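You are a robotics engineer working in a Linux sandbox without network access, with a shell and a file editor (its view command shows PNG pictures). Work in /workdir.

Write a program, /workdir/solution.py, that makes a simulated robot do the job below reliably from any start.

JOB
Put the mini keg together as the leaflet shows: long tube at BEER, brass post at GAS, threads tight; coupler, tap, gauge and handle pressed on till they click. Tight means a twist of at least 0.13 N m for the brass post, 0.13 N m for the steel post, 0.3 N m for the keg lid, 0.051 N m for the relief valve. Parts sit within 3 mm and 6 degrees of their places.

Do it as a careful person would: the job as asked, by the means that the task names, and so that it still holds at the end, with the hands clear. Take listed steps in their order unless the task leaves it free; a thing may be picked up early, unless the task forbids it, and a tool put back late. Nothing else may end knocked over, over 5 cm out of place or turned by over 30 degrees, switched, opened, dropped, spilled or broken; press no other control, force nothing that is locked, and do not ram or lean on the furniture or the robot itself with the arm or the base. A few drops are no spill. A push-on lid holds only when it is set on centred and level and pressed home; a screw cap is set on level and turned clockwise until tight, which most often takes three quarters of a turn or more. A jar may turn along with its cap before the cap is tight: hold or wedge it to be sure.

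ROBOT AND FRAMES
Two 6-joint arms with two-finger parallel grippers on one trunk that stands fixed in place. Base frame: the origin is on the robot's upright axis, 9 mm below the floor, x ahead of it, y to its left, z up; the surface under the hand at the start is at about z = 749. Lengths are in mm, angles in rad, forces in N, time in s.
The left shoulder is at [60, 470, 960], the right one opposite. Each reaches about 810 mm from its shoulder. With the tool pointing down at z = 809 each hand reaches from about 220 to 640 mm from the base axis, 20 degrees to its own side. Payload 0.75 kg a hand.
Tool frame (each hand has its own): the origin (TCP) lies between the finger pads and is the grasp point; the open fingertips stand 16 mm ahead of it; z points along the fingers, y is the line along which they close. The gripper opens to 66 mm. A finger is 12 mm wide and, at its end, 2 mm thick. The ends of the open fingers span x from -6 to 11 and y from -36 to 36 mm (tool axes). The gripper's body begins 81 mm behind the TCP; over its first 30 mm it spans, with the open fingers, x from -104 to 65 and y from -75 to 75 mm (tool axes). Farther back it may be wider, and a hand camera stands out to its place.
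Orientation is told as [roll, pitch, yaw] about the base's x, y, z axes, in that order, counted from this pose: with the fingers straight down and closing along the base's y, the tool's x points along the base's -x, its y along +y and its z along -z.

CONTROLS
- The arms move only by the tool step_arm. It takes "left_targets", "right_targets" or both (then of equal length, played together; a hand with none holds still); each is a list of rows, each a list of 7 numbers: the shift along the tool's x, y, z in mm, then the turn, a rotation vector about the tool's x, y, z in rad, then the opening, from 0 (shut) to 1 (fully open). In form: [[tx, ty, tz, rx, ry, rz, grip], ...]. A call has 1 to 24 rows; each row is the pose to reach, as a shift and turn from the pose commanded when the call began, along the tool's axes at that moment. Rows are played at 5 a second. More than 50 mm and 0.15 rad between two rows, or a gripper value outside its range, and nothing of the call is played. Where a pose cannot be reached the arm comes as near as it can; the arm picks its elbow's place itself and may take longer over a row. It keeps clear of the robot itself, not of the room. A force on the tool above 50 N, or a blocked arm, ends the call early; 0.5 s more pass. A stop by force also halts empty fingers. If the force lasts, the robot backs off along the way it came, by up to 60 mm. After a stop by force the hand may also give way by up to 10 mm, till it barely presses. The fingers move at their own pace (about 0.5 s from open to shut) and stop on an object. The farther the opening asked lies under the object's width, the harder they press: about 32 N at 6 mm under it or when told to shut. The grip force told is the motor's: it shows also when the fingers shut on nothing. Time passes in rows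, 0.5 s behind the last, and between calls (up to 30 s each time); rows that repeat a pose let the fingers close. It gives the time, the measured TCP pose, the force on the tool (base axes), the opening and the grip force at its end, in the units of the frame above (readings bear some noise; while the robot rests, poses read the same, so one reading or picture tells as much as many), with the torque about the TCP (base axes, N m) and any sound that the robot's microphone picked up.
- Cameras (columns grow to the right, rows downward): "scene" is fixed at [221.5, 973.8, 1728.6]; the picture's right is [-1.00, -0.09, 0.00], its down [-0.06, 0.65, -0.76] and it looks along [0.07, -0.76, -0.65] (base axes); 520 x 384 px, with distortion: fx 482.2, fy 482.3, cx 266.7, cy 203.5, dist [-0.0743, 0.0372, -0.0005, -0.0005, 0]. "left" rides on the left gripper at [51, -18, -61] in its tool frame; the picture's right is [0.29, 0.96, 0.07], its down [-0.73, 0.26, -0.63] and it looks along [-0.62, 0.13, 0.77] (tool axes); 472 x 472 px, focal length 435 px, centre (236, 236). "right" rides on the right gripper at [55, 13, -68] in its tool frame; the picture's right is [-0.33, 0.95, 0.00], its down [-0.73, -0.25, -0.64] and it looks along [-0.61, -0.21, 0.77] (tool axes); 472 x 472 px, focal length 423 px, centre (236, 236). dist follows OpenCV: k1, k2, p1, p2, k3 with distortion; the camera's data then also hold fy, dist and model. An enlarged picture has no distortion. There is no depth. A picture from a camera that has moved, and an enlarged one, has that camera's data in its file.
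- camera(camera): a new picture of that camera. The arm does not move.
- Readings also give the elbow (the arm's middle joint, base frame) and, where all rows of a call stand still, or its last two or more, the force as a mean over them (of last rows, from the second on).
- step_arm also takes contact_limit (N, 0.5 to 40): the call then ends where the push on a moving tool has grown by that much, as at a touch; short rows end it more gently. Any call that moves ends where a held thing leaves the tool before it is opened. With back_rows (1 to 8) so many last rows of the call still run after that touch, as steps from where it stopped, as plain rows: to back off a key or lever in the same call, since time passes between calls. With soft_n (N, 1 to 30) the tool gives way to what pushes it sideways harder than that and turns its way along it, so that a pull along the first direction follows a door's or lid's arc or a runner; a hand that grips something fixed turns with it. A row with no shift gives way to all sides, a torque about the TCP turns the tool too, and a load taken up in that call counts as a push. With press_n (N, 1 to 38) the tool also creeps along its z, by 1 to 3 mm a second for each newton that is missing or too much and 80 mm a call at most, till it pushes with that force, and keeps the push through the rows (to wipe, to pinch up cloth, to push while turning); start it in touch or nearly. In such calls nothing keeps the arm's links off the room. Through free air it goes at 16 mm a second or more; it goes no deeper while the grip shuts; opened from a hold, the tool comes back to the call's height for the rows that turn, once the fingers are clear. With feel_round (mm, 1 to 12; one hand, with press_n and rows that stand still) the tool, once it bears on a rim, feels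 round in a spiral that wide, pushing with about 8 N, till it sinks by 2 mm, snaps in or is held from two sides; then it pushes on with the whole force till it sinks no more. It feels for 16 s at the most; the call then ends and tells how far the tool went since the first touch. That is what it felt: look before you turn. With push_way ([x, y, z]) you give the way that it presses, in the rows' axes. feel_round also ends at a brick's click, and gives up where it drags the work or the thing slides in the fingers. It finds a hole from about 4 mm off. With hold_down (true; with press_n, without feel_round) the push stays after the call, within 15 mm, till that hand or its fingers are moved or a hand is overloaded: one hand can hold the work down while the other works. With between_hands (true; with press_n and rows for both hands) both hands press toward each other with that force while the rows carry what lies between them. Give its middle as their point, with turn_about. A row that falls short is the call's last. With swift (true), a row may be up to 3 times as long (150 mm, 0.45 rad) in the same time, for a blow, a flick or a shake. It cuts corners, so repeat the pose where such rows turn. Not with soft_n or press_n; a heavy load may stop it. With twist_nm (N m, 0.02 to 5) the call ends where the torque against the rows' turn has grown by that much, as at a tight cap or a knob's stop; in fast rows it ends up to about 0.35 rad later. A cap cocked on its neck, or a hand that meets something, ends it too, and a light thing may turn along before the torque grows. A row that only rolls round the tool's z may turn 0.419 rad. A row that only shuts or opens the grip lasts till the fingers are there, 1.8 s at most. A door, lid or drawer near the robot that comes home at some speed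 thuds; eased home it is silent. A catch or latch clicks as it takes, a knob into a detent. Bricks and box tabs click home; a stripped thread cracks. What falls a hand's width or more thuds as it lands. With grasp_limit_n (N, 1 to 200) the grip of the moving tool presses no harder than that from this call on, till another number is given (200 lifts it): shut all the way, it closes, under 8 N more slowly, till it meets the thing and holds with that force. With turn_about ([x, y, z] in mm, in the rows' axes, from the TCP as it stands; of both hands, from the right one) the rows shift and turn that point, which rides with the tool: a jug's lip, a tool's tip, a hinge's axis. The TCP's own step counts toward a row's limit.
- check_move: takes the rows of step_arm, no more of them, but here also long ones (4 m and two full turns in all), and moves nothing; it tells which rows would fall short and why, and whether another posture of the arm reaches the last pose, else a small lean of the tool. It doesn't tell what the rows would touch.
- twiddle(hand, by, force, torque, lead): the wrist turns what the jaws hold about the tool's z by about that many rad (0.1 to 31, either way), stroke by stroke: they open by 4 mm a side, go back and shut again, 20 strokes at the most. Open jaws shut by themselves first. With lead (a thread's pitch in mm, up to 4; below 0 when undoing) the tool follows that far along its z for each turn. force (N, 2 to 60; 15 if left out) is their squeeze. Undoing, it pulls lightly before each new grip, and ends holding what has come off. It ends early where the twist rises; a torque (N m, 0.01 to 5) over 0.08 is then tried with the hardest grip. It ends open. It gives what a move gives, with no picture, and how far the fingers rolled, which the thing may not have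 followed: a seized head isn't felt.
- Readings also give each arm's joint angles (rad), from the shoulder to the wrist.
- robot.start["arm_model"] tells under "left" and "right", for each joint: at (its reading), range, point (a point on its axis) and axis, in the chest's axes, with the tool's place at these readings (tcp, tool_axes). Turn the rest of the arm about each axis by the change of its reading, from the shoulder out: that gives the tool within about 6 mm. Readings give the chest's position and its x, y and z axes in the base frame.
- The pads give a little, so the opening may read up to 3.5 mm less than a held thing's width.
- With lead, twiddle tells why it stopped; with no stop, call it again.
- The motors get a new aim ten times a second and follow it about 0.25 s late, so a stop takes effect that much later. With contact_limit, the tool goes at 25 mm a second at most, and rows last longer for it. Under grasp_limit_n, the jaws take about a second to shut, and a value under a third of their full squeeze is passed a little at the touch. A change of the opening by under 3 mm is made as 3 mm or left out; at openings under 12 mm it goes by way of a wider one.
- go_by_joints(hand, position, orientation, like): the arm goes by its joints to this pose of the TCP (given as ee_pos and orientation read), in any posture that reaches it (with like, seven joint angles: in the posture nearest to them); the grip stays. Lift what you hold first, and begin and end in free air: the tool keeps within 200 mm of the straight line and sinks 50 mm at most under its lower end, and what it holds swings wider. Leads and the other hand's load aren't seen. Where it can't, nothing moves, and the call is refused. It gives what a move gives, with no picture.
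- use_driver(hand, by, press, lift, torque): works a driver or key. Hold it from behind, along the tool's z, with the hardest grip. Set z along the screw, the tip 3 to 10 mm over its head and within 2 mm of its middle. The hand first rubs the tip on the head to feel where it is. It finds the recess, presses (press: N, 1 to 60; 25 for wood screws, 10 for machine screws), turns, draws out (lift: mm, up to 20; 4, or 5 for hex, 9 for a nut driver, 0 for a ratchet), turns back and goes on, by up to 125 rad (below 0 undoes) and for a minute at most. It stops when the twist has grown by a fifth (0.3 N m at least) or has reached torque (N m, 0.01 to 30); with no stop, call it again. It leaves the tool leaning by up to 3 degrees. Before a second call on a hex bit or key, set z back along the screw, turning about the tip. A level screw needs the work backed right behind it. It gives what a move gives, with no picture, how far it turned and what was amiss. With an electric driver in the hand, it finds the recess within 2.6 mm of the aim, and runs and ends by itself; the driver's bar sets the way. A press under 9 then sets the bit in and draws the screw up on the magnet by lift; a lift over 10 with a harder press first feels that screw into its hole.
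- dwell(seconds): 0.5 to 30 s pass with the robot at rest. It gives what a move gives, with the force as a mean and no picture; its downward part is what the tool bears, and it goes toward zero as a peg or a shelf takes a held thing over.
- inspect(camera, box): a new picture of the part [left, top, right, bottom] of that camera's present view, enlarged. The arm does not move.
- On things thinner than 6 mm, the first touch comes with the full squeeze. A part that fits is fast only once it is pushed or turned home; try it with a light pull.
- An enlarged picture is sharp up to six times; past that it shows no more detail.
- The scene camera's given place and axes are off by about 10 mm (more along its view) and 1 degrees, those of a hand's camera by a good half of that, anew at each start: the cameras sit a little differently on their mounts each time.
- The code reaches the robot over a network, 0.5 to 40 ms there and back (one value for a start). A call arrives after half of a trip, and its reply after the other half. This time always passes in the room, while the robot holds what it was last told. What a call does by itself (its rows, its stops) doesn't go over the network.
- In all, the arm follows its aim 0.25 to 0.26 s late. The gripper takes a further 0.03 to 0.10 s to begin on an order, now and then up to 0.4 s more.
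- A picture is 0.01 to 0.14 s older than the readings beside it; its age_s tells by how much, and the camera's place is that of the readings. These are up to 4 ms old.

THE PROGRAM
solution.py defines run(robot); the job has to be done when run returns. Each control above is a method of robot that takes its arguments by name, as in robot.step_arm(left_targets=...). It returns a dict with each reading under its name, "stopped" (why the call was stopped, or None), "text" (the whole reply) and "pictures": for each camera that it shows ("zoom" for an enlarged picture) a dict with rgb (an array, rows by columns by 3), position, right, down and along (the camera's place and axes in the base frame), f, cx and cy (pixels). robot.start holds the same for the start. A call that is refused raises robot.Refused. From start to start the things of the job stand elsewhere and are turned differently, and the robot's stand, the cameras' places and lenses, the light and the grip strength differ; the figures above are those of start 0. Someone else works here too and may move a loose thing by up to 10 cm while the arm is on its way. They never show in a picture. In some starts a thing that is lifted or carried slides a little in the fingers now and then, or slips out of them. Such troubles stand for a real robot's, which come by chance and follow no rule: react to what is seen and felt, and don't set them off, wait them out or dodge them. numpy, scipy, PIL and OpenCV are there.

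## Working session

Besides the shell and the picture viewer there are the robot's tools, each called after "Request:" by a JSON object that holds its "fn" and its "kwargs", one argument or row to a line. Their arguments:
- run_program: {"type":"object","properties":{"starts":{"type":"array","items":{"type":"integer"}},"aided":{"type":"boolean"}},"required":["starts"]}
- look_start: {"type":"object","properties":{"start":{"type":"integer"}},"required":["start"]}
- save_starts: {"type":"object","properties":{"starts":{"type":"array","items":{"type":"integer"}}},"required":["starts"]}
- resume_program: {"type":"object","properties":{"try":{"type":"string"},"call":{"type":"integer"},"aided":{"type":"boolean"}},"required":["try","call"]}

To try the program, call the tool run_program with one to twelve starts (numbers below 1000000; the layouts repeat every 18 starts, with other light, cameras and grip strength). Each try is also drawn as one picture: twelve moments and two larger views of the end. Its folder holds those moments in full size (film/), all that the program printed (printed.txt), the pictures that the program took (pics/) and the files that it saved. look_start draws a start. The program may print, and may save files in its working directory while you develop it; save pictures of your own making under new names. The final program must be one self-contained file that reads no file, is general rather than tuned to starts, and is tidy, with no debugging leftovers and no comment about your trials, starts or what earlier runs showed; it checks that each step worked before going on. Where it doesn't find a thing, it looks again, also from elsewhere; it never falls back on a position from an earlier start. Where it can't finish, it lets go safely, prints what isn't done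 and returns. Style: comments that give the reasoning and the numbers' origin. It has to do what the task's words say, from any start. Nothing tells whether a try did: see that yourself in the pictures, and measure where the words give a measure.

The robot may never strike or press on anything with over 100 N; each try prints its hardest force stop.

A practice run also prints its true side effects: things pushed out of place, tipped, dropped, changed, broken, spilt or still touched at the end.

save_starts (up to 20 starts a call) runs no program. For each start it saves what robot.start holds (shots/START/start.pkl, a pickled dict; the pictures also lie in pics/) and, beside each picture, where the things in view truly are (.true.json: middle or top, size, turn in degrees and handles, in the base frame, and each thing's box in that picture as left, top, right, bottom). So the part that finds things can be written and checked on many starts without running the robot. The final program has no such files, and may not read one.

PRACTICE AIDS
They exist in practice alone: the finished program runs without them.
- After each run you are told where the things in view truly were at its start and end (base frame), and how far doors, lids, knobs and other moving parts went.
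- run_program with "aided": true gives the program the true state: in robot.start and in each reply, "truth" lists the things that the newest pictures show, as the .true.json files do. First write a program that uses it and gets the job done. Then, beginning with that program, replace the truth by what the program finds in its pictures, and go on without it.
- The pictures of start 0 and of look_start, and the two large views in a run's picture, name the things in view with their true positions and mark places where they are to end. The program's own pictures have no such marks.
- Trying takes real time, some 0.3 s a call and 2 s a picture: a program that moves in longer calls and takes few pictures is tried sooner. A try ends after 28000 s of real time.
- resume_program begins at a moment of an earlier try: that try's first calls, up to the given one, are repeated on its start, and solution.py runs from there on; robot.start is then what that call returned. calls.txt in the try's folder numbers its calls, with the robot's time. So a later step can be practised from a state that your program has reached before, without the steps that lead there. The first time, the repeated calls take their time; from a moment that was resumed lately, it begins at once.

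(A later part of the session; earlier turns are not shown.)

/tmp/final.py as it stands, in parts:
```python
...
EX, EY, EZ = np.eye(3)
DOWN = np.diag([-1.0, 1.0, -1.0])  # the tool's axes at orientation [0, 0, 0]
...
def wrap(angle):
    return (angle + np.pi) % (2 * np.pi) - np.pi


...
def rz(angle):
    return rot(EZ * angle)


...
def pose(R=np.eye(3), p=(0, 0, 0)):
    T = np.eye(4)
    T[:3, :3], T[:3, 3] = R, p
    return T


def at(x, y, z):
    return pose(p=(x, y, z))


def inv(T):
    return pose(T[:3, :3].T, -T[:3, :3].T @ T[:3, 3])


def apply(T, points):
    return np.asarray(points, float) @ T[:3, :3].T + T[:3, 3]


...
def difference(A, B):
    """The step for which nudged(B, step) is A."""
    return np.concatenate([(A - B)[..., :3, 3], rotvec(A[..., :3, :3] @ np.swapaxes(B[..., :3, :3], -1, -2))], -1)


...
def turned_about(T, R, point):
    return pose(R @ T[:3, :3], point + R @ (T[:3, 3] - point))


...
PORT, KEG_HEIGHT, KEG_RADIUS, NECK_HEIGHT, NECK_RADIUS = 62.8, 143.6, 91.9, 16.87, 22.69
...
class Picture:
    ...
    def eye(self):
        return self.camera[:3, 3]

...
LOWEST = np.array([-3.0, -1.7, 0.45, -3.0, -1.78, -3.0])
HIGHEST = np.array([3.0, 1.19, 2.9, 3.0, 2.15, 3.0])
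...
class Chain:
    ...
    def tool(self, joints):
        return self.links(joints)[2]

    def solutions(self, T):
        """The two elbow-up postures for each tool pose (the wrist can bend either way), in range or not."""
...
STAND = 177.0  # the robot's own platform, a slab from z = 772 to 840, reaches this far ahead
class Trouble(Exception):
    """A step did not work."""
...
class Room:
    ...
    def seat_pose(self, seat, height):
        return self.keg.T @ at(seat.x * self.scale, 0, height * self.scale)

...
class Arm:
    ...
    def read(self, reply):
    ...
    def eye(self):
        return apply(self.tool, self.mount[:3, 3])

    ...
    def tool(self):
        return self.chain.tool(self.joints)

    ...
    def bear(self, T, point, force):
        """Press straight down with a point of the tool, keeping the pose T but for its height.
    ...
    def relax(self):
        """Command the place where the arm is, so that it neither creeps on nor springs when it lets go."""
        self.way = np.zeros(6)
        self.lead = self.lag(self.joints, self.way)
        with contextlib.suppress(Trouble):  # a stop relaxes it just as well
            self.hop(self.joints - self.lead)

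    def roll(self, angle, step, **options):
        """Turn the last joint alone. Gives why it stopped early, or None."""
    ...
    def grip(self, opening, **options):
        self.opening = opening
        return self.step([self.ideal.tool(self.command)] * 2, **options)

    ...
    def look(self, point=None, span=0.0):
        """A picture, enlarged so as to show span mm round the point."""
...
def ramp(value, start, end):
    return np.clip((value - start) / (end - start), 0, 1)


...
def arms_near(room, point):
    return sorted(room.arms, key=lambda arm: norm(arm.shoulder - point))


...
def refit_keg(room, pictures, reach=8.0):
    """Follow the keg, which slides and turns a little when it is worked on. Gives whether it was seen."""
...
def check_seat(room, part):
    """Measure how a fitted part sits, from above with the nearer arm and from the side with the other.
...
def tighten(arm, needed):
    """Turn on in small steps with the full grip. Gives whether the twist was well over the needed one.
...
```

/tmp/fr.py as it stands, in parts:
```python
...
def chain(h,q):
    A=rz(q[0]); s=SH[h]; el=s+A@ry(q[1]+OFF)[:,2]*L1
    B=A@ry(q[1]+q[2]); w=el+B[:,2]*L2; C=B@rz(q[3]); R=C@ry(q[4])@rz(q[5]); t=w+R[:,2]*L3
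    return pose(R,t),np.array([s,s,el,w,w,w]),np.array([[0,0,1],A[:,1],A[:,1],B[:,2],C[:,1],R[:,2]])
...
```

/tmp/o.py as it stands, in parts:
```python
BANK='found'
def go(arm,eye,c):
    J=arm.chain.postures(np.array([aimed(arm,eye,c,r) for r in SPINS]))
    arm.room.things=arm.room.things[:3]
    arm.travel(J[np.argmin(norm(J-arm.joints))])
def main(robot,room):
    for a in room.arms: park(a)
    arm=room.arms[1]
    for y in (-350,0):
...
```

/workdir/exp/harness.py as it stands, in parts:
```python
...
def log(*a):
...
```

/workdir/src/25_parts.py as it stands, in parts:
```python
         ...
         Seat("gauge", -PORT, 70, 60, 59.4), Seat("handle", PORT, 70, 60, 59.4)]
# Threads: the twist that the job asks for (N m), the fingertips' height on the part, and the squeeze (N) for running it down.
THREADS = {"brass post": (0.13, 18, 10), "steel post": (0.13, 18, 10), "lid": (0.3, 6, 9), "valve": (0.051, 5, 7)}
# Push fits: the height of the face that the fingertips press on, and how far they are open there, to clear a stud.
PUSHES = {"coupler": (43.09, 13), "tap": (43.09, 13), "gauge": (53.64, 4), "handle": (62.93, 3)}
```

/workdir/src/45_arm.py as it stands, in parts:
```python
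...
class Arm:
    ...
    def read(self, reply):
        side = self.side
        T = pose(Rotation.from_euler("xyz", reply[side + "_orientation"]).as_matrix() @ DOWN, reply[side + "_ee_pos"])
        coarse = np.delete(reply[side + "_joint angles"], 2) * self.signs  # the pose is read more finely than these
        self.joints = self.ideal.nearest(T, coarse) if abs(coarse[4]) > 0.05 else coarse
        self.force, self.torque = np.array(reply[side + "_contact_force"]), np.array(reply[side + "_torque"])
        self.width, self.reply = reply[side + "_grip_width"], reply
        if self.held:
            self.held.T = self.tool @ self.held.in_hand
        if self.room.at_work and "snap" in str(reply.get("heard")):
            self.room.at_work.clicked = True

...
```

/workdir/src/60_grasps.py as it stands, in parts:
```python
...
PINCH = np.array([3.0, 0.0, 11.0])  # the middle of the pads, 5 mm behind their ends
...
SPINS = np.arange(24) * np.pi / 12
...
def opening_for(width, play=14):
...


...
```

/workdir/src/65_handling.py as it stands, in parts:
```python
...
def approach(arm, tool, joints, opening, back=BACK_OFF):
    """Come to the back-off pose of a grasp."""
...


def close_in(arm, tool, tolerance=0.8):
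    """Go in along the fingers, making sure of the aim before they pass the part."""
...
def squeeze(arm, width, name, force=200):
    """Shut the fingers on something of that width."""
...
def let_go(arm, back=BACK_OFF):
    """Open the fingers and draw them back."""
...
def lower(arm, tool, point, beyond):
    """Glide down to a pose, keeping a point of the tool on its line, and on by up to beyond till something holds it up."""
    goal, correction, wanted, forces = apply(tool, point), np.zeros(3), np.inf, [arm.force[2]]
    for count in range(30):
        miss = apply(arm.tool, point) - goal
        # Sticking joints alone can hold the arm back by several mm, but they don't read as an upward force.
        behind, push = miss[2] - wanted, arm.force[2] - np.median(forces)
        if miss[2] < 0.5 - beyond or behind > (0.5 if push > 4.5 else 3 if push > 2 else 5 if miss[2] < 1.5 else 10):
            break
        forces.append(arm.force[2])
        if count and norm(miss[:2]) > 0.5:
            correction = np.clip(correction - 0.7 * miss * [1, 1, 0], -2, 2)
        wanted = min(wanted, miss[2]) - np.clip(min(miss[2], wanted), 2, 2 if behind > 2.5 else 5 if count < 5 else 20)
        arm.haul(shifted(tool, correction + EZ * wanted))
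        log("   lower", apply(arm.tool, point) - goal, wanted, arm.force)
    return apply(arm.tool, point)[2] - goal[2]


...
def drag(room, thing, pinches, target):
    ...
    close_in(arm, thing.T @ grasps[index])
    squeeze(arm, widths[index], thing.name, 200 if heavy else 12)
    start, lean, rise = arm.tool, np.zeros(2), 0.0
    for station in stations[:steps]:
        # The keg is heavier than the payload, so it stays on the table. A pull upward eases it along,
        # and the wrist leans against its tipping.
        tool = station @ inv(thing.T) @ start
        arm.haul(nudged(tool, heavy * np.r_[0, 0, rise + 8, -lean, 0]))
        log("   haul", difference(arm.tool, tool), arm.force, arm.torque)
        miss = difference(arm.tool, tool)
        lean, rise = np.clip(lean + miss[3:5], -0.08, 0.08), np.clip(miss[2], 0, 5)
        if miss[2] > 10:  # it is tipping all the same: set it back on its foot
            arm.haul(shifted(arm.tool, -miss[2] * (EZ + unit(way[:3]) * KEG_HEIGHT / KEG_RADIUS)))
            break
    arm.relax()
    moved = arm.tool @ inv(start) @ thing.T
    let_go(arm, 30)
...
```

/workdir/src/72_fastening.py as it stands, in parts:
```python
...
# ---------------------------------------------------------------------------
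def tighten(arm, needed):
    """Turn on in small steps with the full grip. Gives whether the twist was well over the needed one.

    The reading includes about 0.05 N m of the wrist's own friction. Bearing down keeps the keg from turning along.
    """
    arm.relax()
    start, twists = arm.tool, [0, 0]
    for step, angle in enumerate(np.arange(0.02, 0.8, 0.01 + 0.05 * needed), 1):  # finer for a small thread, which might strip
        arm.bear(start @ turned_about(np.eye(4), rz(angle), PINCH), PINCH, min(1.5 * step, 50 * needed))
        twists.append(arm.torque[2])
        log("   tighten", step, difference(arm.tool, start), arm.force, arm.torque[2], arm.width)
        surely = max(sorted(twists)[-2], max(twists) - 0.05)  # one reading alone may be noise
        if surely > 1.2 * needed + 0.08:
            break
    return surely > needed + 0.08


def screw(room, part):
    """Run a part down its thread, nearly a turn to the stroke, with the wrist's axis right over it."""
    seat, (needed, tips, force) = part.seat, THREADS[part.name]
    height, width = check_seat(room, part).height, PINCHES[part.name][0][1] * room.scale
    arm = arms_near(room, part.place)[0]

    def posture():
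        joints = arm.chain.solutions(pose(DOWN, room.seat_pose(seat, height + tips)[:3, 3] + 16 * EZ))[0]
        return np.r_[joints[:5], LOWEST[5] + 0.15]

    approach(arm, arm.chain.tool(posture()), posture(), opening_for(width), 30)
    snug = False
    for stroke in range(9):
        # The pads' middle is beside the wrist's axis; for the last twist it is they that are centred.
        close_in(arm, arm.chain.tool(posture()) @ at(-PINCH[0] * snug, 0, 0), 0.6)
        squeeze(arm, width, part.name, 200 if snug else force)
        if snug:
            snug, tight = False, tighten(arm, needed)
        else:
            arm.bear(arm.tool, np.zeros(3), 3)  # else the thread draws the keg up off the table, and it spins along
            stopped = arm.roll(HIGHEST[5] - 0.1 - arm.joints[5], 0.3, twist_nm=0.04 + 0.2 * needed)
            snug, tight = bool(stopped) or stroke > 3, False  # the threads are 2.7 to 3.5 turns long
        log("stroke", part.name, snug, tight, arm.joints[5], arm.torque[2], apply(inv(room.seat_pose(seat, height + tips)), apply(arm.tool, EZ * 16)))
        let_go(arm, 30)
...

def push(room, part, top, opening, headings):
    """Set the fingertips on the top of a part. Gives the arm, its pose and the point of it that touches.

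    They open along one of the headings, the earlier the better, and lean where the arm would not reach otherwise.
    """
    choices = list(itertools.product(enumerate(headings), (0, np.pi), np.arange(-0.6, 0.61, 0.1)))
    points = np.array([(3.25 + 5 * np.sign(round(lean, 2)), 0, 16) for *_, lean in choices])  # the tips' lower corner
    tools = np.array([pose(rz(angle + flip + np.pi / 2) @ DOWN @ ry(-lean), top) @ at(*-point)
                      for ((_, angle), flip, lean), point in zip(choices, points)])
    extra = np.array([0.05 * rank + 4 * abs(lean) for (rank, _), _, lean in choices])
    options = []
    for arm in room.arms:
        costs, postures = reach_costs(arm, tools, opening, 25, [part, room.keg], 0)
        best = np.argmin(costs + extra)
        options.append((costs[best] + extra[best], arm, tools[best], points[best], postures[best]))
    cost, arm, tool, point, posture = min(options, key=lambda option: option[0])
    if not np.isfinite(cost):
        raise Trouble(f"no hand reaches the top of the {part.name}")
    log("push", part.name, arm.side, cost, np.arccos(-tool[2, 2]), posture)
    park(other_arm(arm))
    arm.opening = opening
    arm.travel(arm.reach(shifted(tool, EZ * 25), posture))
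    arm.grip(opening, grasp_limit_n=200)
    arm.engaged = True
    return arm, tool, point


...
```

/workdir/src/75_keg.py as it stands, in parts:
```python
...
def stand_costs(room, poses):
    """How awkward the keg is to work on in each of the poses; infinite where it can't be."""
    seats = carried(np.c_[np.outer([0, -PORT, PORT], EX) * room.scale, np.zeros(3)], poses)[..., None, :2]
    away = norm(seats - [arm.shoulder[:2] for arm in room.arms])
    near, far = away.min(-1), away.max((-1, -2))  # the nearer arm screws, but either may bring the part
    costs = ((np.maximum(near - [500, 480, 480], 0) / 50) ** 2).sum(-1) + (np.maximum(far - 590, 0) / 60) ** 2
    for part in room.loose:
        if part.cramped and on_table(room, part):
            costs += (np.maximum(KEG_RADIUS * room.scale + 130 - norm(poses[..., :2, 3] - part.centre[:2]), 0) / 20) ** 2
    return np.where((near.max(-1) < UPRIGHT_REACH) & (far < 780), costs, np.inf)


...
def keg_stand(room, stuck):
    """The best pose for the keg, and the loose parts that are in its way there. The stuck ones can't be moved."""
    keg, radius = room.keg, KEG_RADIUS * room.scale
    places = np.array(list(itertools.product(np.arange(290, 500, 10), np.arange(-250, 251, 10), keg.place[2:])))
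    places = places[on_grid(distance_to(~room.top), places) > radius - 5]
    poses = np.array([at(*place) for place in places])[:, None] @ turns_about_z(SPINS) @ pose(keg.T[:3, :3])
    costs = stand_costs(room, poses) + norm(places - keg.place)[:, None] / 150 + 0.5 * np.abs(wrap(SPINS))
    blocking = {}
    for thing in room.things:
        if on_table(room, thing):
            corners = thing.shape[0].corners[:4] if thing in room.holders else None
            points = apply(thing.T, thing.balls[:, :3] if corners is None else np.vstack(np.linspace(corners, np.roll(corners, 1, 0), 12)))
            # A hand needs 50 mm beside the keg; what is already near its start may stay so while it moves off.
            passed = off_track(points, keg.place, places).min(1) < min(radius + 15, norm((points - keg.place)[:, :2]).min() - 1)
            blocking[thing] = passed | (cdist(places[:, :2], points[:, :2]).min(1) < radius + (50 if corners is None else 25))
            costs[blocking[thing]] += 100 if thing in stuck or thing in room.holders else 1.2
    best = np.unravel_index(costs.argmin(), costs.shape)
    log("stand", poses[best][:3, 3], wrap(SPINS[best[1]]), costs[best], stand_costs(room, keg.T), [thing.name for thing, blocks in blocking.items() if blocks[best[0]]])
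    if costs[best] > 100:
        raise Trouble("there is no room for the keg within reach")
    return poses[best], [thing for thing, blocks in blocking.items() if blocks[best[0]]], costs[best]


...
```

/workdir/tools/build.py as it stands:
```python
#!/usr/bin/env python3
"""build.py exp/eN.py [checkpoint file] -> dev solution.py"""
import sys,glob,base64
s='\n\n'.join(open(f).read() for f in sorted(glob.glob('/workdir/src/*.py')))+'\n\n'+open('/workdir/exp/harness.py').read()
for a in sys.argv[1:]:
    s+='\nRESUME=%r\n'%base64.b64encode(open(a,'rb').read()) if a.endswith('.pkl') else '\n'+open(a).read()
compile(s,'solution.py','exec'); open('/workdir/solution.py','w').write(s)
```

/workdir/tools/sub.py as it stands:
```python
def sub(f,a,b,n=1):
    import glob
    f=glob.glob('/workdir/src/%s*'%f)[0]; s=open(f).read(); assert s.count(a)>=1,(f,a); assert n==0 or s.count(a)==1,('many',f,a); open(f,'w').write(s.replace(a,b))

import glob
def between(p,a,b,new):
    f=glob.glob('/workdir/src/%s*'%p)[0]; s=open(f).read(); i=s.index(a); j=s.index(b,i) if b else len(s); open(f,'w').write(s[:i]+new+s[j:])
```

```bash
cd /workdir && grep -n "torque" src/* | cut -c1-160; grep -n "def opening_for" -A3 src/*; cat > /tmp/e.py <<'E'
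exec(open('tools/sub.py').read())
between('72','def tighten','def push','''def tighten(arm, needed):
    """Turn on in small steps. Gives 2 if the thread came to its end under well over the needed twist, 1 if
    the hand went on turning under more than that twist, as when the pads slip or the keg turns along, and else 0.

    The reading includes about 0.05 N m of the wrist's own friction.
    """
    arm.relax()
    pace = 0.01 + 0.05 * needed  # finer for a small thread, which might strip
    start, twists = arm.tool, np.zeros(int(0.5 / pace))  # those of the last half radian
    for step, angle in enumerate(np.arange(0.02, 1.2, pace), 1):
        # Bearing down steadies the keg, so long as the fingers don't slide down the part.
        force = min(1.5 * step, 40 * needed) * ramp(start[2, 3] - arm.tool[2, 3], 2, 0.8)
        arm.bear(start @ turned_about(np.eye(4), rz(angle), PINCH), PINCH, force)
        twists = np.r_[twists[1:], arm.twist]
        log("   tighten", step, difference(arm.tool, start), arm.force, arm.twist, arm.width)
        if max(sorted(twists)[-2], max(twists) - 0.05) > 1.6 * needed + 0.11:  # one reading alone may be noise
            return 2
        if np.median(twists) > needed + 0.08:
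            return 1
    return 0


def screw(room, part):
    """Run a part down its thread, nearly a turn to the stroke, with the wrist's axis right over it; then tighten it."""
    seat, (needed, force, *holds) = part.seat, THREADS[part.name]
    height = check_seat(room, part).height
    arm = arms_near(room, part.place)[0]

    def posture(tips):
        joints = arm.chain.solutions(pose(DOWN, room.seat_pose(seat, height + tips)[:3, 3] + 16 * EZ))[0]
        return np.r_[joints[:5], LOWEST[5] + 0.15]

    approach(arm, arm.chain.tool(posture(holds[0][0])), posture(holds[0][0]), opening_for(holds[0][1] * room.scale), 30)
    snug, tightness = False, 0
    for stroke in range(10):
        tips, width = holds[snug]
        arm.grip(opening_for(width * room.scale))
        # The pads' middle is beside the wrist's axis; for the last twist it is they that are centred.
        close_in(arm, arm.chain.tool(posture(tips)) @ at(-PINCH[0] * snug, 0, 0), 0.6)
        squeeze(arm, width * room.scale, part.name, 200 if snug else force)
        if snug:
            tightness += tighten(arm, needed)
            snug = tightness > 0
        else:
            arm.bear(arm.tool, np.zeros(3), 3)  # else the thread draws the keg up off the table, and it spins along
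            stopped = arm.roll(HIGHEST[5] - 0.1 - arm.joints[5], 0.3, twist_nm=0.04 + 0.2 * needed)
            snug = bool(stopped) or stroke > 3  # the threads are 2.7 to 3.5 turns long
        log("stroke", part.name, snug, tightness, arm.joints[5], arm.twist, apply(inv(room.seat_pose(seat, height + tips)), apply(arm.tool, EZ * 16)))
        let_go(arm, 30)
        if tightness > 1:
            break
        if not refit_keg(room, [arm.look()], 4):
            raise Trouble("the keg has turned along")
        height = seat.home if snug else max(height - 1.4, seat.home)
    else:
        raise Trouble(f"the {part.name} does not get tight")
    if check_seat(room, part).height > seat.home + 1.3:
        raise Trouble(f"the {part.name} is not down its thread")


''')
between('25','# Threads:','# Push fits','''# Threads: the twist that the job asks for (N m), the squeeze (N) for running it down, and the fingertips' height on the
# part with its width there, for running it down and for tightening it. Pads slip on a post's barrel, not on its hexagon.
POST_THREAD = (0.13, 10, (18, 18.3), (5, 22.6))
THREADS = {"brass post": POST_THREAD, "steel post": POST_THREAD,
           "lid": (0.3, 9, (6, 55.6), (6, 55.6)), "valve": (0.051, 7, (5, 18.05), (5, 18.05))}
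''')
sub('45','''        self.force, self.torque = np.array(reply[side + "_contact_force"]), np.array(reply[side + "_torque"])
''','''        self.force, self.twist = np.array(reply[side + "_contact_force"]), -T[:3, 2] @ reply[side + "_torque"]
''')
sub('65','arm.force, arm.torque)','arm.force)')
sub('75','''    blocking = {}
''','''    if any(part.name == "lid" for part in room.fitted):  # it is then held by the lid, which a turn to the left would undo
        costs[:, wrap(SPINS) > 0.01] = np.inf
    blocking = {}
''')
E
python3 /tmp/e.py; sed -i 's/height = seat.home if snug else max(height - 1.4, seat.home)/height = max(height - 1.4, seat.home)/' src/72*; grep -n "def wrap" -A3 src/10*; grep -n "CHECKPOINT" runs/047_start51/log.txt | head -20
```

```text
src/45_arm.py:4:STIFFNESS = np.array([70, 300, 300, 12, 45, 10])  # N m a radian, from the torques read against the joints' lags
src/45_arm.py:58:        self.force, self.torque = np.array(reply[side + "_contact_force"]), np.array(reply[side + "_torque"])
src/45_arm.py:190:        """Each joint's torque (N m) for a newton that a point of the tool presses down with."""
src/65_handling.py:225:        log("   haul", difference(arm.tool, tool), arm.force, arm.torque)
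src/72_fastening.py:13:        twists.append(arm.torque[2])
src/72_fastening.py:14:        log("   tighten", step, difference(arm.tool, start), arm.force, arm.torque[2], arm.width)
src/72_fastening.py:43:        log("stroke", part.name, snug, tight, arm.joints[5], arm.torque[2], apply(inv(room.seat_pose(seat, height + tips)), apply(arm.too
src/60_grasps.py:17:def opening_for(width, play=14):
src/60_grasps.py-18-    return np.minimum(width + play, WIDEST)
src/60_grasps.py-19-
src/60_grasps.py-20-
17:def wrap(angle):
18-    return (angle + np.pi) % (2 * np.pi) - np.pi
19-
20-
28:#91 164 CHECKPOINT cal 91
97:#199 440 CHECKPOINT found 199
155:#297 626 CHECKPOINT keg 297
200:#368 686 CHECKPOINT p0 368
228:#419 742 CHECKPOINT p1 419
255:#467 792 CHECKPOINT p2 467
281:#513 845 CHECKPOINT p3 513
408:#715 1104 CHECKPOINT p4 715
506:#880 1312 CHECKPOINT p5 880
532:#931 1384 CHECKPOINT p6 931
632:#1157 1733 CHECKPOINT p7 1157
686:#1260 1877 CHECKPOINT p8 1260
737:#1355 2001 CHECKPOINT p9 1355
794:#1458 2125 CHECKPOINT p10 1458
852:#1560 2248 CHECKPOINT p11 1560
898:#1647 2343 CHECKPOINT p12 1647
```

```bash
cd /workdir; printf 'TRIES=6\nSTOP=8\n' > /tmp/o.py && python3 tools/build.py exp/job.py /tmp/o.py runs/047_start51/ck_p3.pkl
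```

```text
(no output)
```

Request:
{"fn": "resume_program", "kwargs": {
  "try": "047_start51",
  "call": 513,
  "aided": true
}}

```text
start 51: the program ran to its end; ended at 1741 s after 671 calls; force stops 0; side effects: keg body is still touched; picture: runs/050_start51/film.png
truly, at the start (base frame, mm): mini keg middle [473.0, 62.0, 821.0], turned -8.0 degrees; short gas tube middle [631.0, 314.0, 759.0], turned -110.0 degrees; poppet middle [513.0, 311.0, 773.0], turned 12.0 degrees; long dip tube middle [513.0, 424.0, 816.0], turned -59.0 degrees; poppet middle [513.0, 254.0, 773.0], turned -123.0 degrees; lid seal middle [408.0, -233.0, 756.0], turned -71.0 degrees; brass post middle [437.0, 374.0, 746.0], turned -4.0 degrees; gas coupler middle [323.0, 54.0, 748.0], turned 179.0 degrees; steel post middle [320.0, 127.0, 746.0], turned -78.0 degrees; beer tap middle [307.0, -80.0, 745.0], turned 152.0 degrees; keg lid middle [283.0, 402.0, 747.0], turned -110.0 degrees; relief valve middle [263.0, 313.0, 744.0], turned -70.0 degrees; pressure gauge middle [449.0, -339.0, 754.0], turned 74.0 degrees; tap handle middle [535.0, -101.0, 745.0], turned -127.0 degrees; tube rack middle [513.0, 337.0, 750.0], turned -90.0 degrees; drying board middle [431.0, -302.0, 745.0], turned -71.0 degrees
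truly, at the end (base frame, mm): mini keg middle [271.0, 115.0, 821.0], turned -9.0 degrees; short gas tube middle [204.0, 125.0, 879.0], turned 174.0 degrees; poppet middle [337.0, 104.0, 911.0], turned 5.0 degrees; long dip tube middle [337.0, 104.0, 826.0], turned -103.0 degrees; poppet middle [204.0, 125.0, 911.0], turned -162.0 degrees; lid seal middle [270.0, 115.0, 891.0], turned -169.0 degrees; brass post middle [203.0, 125.0, 909.0], turned 8.0 degrees; gas coupler middle [278.0, -171.0, 748.0], turned 46.0 degrees; steel post middle [338.0, 105.0, 909.0], turned -70.0 degrees; beer tap middle [307.0, -80.0, 745.0], turned 152.0 degrees; keg lid middle [271.0, 115.0, 907.0], turned -104.0 degrees; relief valve middle [271.0, 115.0, 926.0], turned -149.0 degrees; pressure gauge middle [449.0, -339.0, 754.0], turned 74.0 degrees; tube rack middle [510.0, 337.0, 750.0], turned -90.0 degrees; drying board middle [431.0, -302.0, 745.0], turned -71.0 degrees
calls 1184 clock 1741.0 cpu 47 wall 2167
```

```bash
cd /workdir && grep -n "stroke\|TRUTH keg\|TROUBLE\|stand" runs/050_start51/log.txt | cut -c1-150; python3 tools/tightplot.py 050; python3 -c "
import cv2;i=cv2.imread('/tmp/m.png');import numpy as np;cv2.imwrite('/tmp/m.png',cv2.resize(np.hstack(np.split(i,4)),None,fx=2,fy=2))"
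```

```text
2:#513 845 stand [290.     90.    889.207] 0.0 0.409 0.4009469616389038 []
44:#598 960 stroke brass post False 0 2.89 0.063 [-0.868  0.871 -3.374]
49:#610 983 stroke brass post False 0 2.89 0.065 [-0.422  0.826 -2.114]
54:#622 1002 stroke brass post False 0 2.889 0.036 [-0.121  0.822 -1.996]
59:#634 1022 stroke brass post False 0 2.896 0.046 [ 0.041  1.786 -2.757]
66:#638 1026 TROUBLE the keg has turned along 
68:#640 1030 stand [290.     90.    889.207] 0.0 0.423 0.2860222926487716 []
76:#659 1065 stroke brass post True 0 1.128 -0.081 [-0.186  3.476 -4.259]
91:#680 1085 stroke brass post True 2 -2.714 0.37 [-1.128  4.348 -0.755]
95:#691 1096 TRUTH keg [([275.0, 98.0, 821.0], -14.0, 0, [734.0, 907.0])]
98:#692 1098 stand [290.     90.    889.207] 0.0 0.429 0.2409269499469657 []
130:#756 1185 stroke steel post False 0 2.891 0.005 [-0.264  1.199 -4.076]
136:#770 1206 stroke steel post False 0 2.895 0.046 [-1.88   2.387 -3.475]
141:#782 1225 stroke steel post False 0 2.893 0.01 [-0.064  0.686 -2.388]
146:#794 1246 stroke steel post False 0 2.894 -0.021 [ 5.677  7.439 -3.95 ]
154:#806 1262 stroke steel post True 0 -2.721 -0.045 [-0.425  1.197 -3.519]
199:#857 1301 stroke steel post True 2 -2.223 0.478 [ 0.075  5.445 -1.488]
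203:#868 1313 TRUTH keg [([270.0, 109.0, 821.0], -9.0, 0, [734.0, 907.0])]
206:#869 1315 stand [290.     90.    889.207] 0.0 0.561 0.5366149167180277 []
230:#921 1386 TRUTH keg [([270.0, 109.0, 821.0], -9.0, 0, [734.0, 907.0])]
233:#922 1389 stand [290.     90.    889.207] 0.0 0.561 0.5452974632701779 []
261:#984 1475 stroke lid False 0 2.888 0.044 [-0.87   1.154 -4.09 ]
266:#996 1497 stroke lid False 0 2.888 0.064 [ 0.165  0.624 -2.619]
271:#1008 1518 stroke lid False 0 2.894 0.088 [-0.743  2.419 -3.712]
278:#1022 1541 stroke lid True 0 2.828 -0.108 [ 1.241  3.96  -4.167]
300:#1050 1568 stroke lid True 2 -2.47 0.653 [-0.044  5.009 -1.42 ]
304:#1060 1578 TRUTH keg [([271.0, 114.0, 821.0], -9.0, 0, [734.0, 907.0])]
307:#1061 1580 stand [290.     90.    889.207] 0.0 0.568 0.6058259255107429 []
333:#1119 1662 stroke valve False 0 2.895 0.021 [-0.981  2.264 -3.241]
338:#1131 1682 stroke valve False 0 2.898 -0.029 [ 2.425  2.96  -3.074]
344:#1143 1701 stroke valve True 0 2.35 -0.037 [ 1.586  3.519 -3.056]
368:#1173 1729 stroke valve True 2 -2.614 0.257 [ 0.516  3.836 -0.4  ]
372:#1183 1739 TRUTH keg [([271.0, 115.0, 821.0], -9.0, 0, [734.0, 907.0])]
```

View /tmp/m.png

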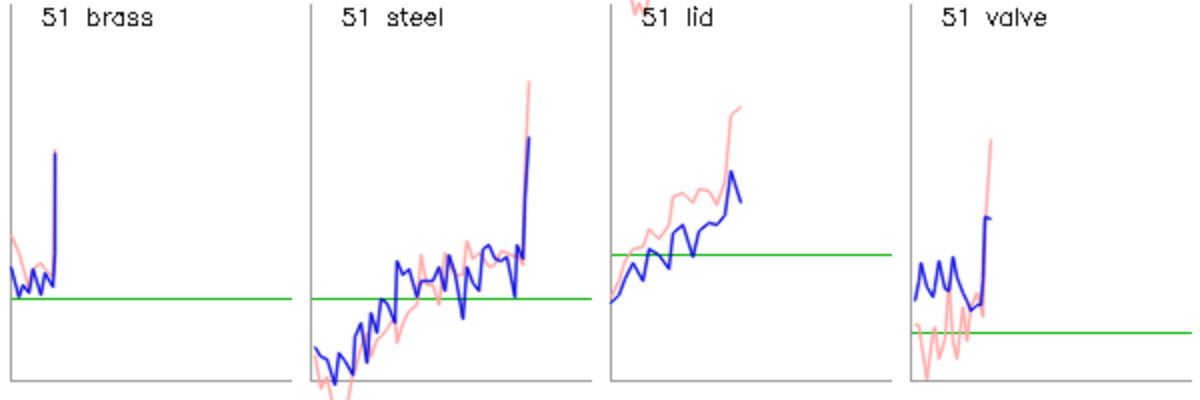

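```bash
cd /workdir && cat > /tmp/a.py <<'E'
import glob,re
for d in sorted(glob.glob('/workdir/runs/04[47]_start*')):
    L=[eval(l.split('TRUTH keg ')[1]) for l in open(d+'/log.txt') if 'TRUTH keg' in l]
    L=[x[0] for x in L if x]
    if len(L)>9: print(d[-2:],' '.join('%d,%d,%d'%(x[0][0],x[0][1],x[1]) for x in [L[i] for i in (0,4,5,6,8,9,-1)]))
E
python3 /tmp/a.py; sed -n 55,66p runs/050_start51/log.txt | cut -c1-150;  sed -n 142,150p runs/050_start51/log.txt | cut -c1-150
```

```text
37 319,-121,-158 318,-120,-159 319,-121,-159 318,-122,-158 320,-122,-158 319,-122,-158 319,-122,-158
38 300,-23,-111 300,-23,-111 300,-22,-110 305,-27,-114 305,-28,-114 304,-28,-114 304,-28,-114
40 291,-57,-4 291,-57,-4 287,-58,-1 290,-66,-6 293,-70,-9 293,-71,-10 293,-71,-10
41 321,137,-30 321,137,-30 320,137,-31 320,137,-31 320,137,-31 320,137,-31 320,137,-31
42 289,-79,-3 289,-78,-3 289,-78,-4 288,-80,-5 289,-84,-5 288,-85,-6 288,-85,-6
45 331,-9,-100 331,-9,-100 331,-7,-100 331,-11,-100 333,-8,-100 333,-8,-100 333,-8,-100
46 319,12,-84 319,12,-84 313,12,-88 315,7,-89 317,12,-92 317,16,-93 317,17,-93
48 298,-96,24 298,-96,24 297,-96,25 297,-96,25 297,-96,25 297,-97,25 297,-97,25
49 335,-21,-87 335,-21,-87 338,-16,-83 339,-19,-86 339,-19,-86 339,-19,-86 339,-19,-86
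50 369,-56,99 369,-56,99 369,-57,98 369,-57,99 369,-57,99 369,-58,98 369,-58,98
51 288,92,-8 288,92,-8 284,93,-11 282,100,-12 279,106,-15 277,107,-15 277,107,-15
52 287,-15,64 289,-16,63 288,-19,62 287,-18,63 285,-22,61 286,-25,61 286,-26,61
53 300,-29,-70 300,-29,-70 299,-26,-69 299,-27,-70 300,-29,-71 299,-29,-71 299,-29,-71
54 293,-130,-160 292,-131,-160 292,-132,-161 291,-133,-160 291,-134,-160 290,-136,-160 291,-136,-160
55 317,-120,-158 317,-120,-158 318,-121,-159 317,-122,-158 317,-122,-158 317,-123,-159 317,-123,-159
56 288,-23,-111 288,-23,-111 289,-19,-108 288,-21,-109 289,-24,-110 289,-29,-111 289,-29,-111
57 339,50,23 339,50,23 338,53,21 338,55,21 336,56,21 335,56,21 334,57,21
58 297,-54,-3 297,-53,-3 297,-54,-3 297,-55,-4 297,-55,-4 297,-55,-4 297,-55,-4
59 283,97,-52 283,97,-52 283,98,-52 283,98,-52 283,98,-52 282,98,-52 282,98,-52
60 291,-81,-4 292,-80,-4 287,-89,1 286,-90,0 285,-92,0 285,-95,0 285,-95,0
#626 1005   keg 0.714 118.148 [-0.051  0.435 -0.003]
#629 1012    aim [-0.297 -0.161 -0.018]
#630 1013    in [0.392 0.241 0.093]
#632 1016 squeeze brass post 18.7 19.743 [-0.696  0.029 -0.033]
#634 1022 stroke brass post False 0 2.896 0.046 [ 0.041  1.786 -2.757]
#638 1026   keg 0.127 107.873 [-4.427  3.128 -0.06 ]
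#638 1026   keg 0.227 92.262 [-5.172  2.999 -0.166]
#638 1026   keg 0.153 89.905 [-4.871  2.96   0.197]
#638 1026   keg 0.113 148.286 [-4.086 -0.692 -0.198]
#638 1026   keg 0.123 113.592 [-4.729  3.038 -0.432]
#638 1026   keg 0.084 83.3 [-5.016  2.97  -0.493]
#638 1026 TROUBLE the keg has turned along 
#786 1229   keg 0.753 263.461 [-0.477  0.306  0.005]
#789 1236    aim [-0.455  0.049  0.628]
#790 1236    in [0.209 0.068 0.417]
#792 1239 squeeze steel post 18.7 19.743 [ 0.493 -0.119  0.023]
#794 1246 stroke steel post False 0 2.894 -0.021 [ 5.677  7.439 -3.95 ]
#798 1249   keg 0.355 223.597 [-2.684  6.617  0.041]
#798 1249   keg 0.263 239.899 [-2.616  6.565 -0.121]
#798 1249   keg 0.652 224.181 [-4.02   9.084  0.076]
#801 1256    aim [-0.103 -0.209  0.572]
```

```bash
cd /workdir && cat > /tmp/e.py <<'E'
exec(open('tools/sub.py').read())
sub('75','''    for part in room.loose:
        if part.cramped''','''    # Screwing makes it creep by up to 20 mm, and it must not come to lean on the robot's platform.
    costs += (np.maximum(STAND + KEG_RADIUS * room.scale + 20 - poses[..., 0, 3], 0) / 7) ** 3
    for part in room.loose:
        if part.cramped''')
E
python3 /tmp/e.py; printf 'TRIES=8\n' > /tmp/o.py && python3 tools/build.py exp/job.py /tmp/o.py
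```

```text
(no output)
```

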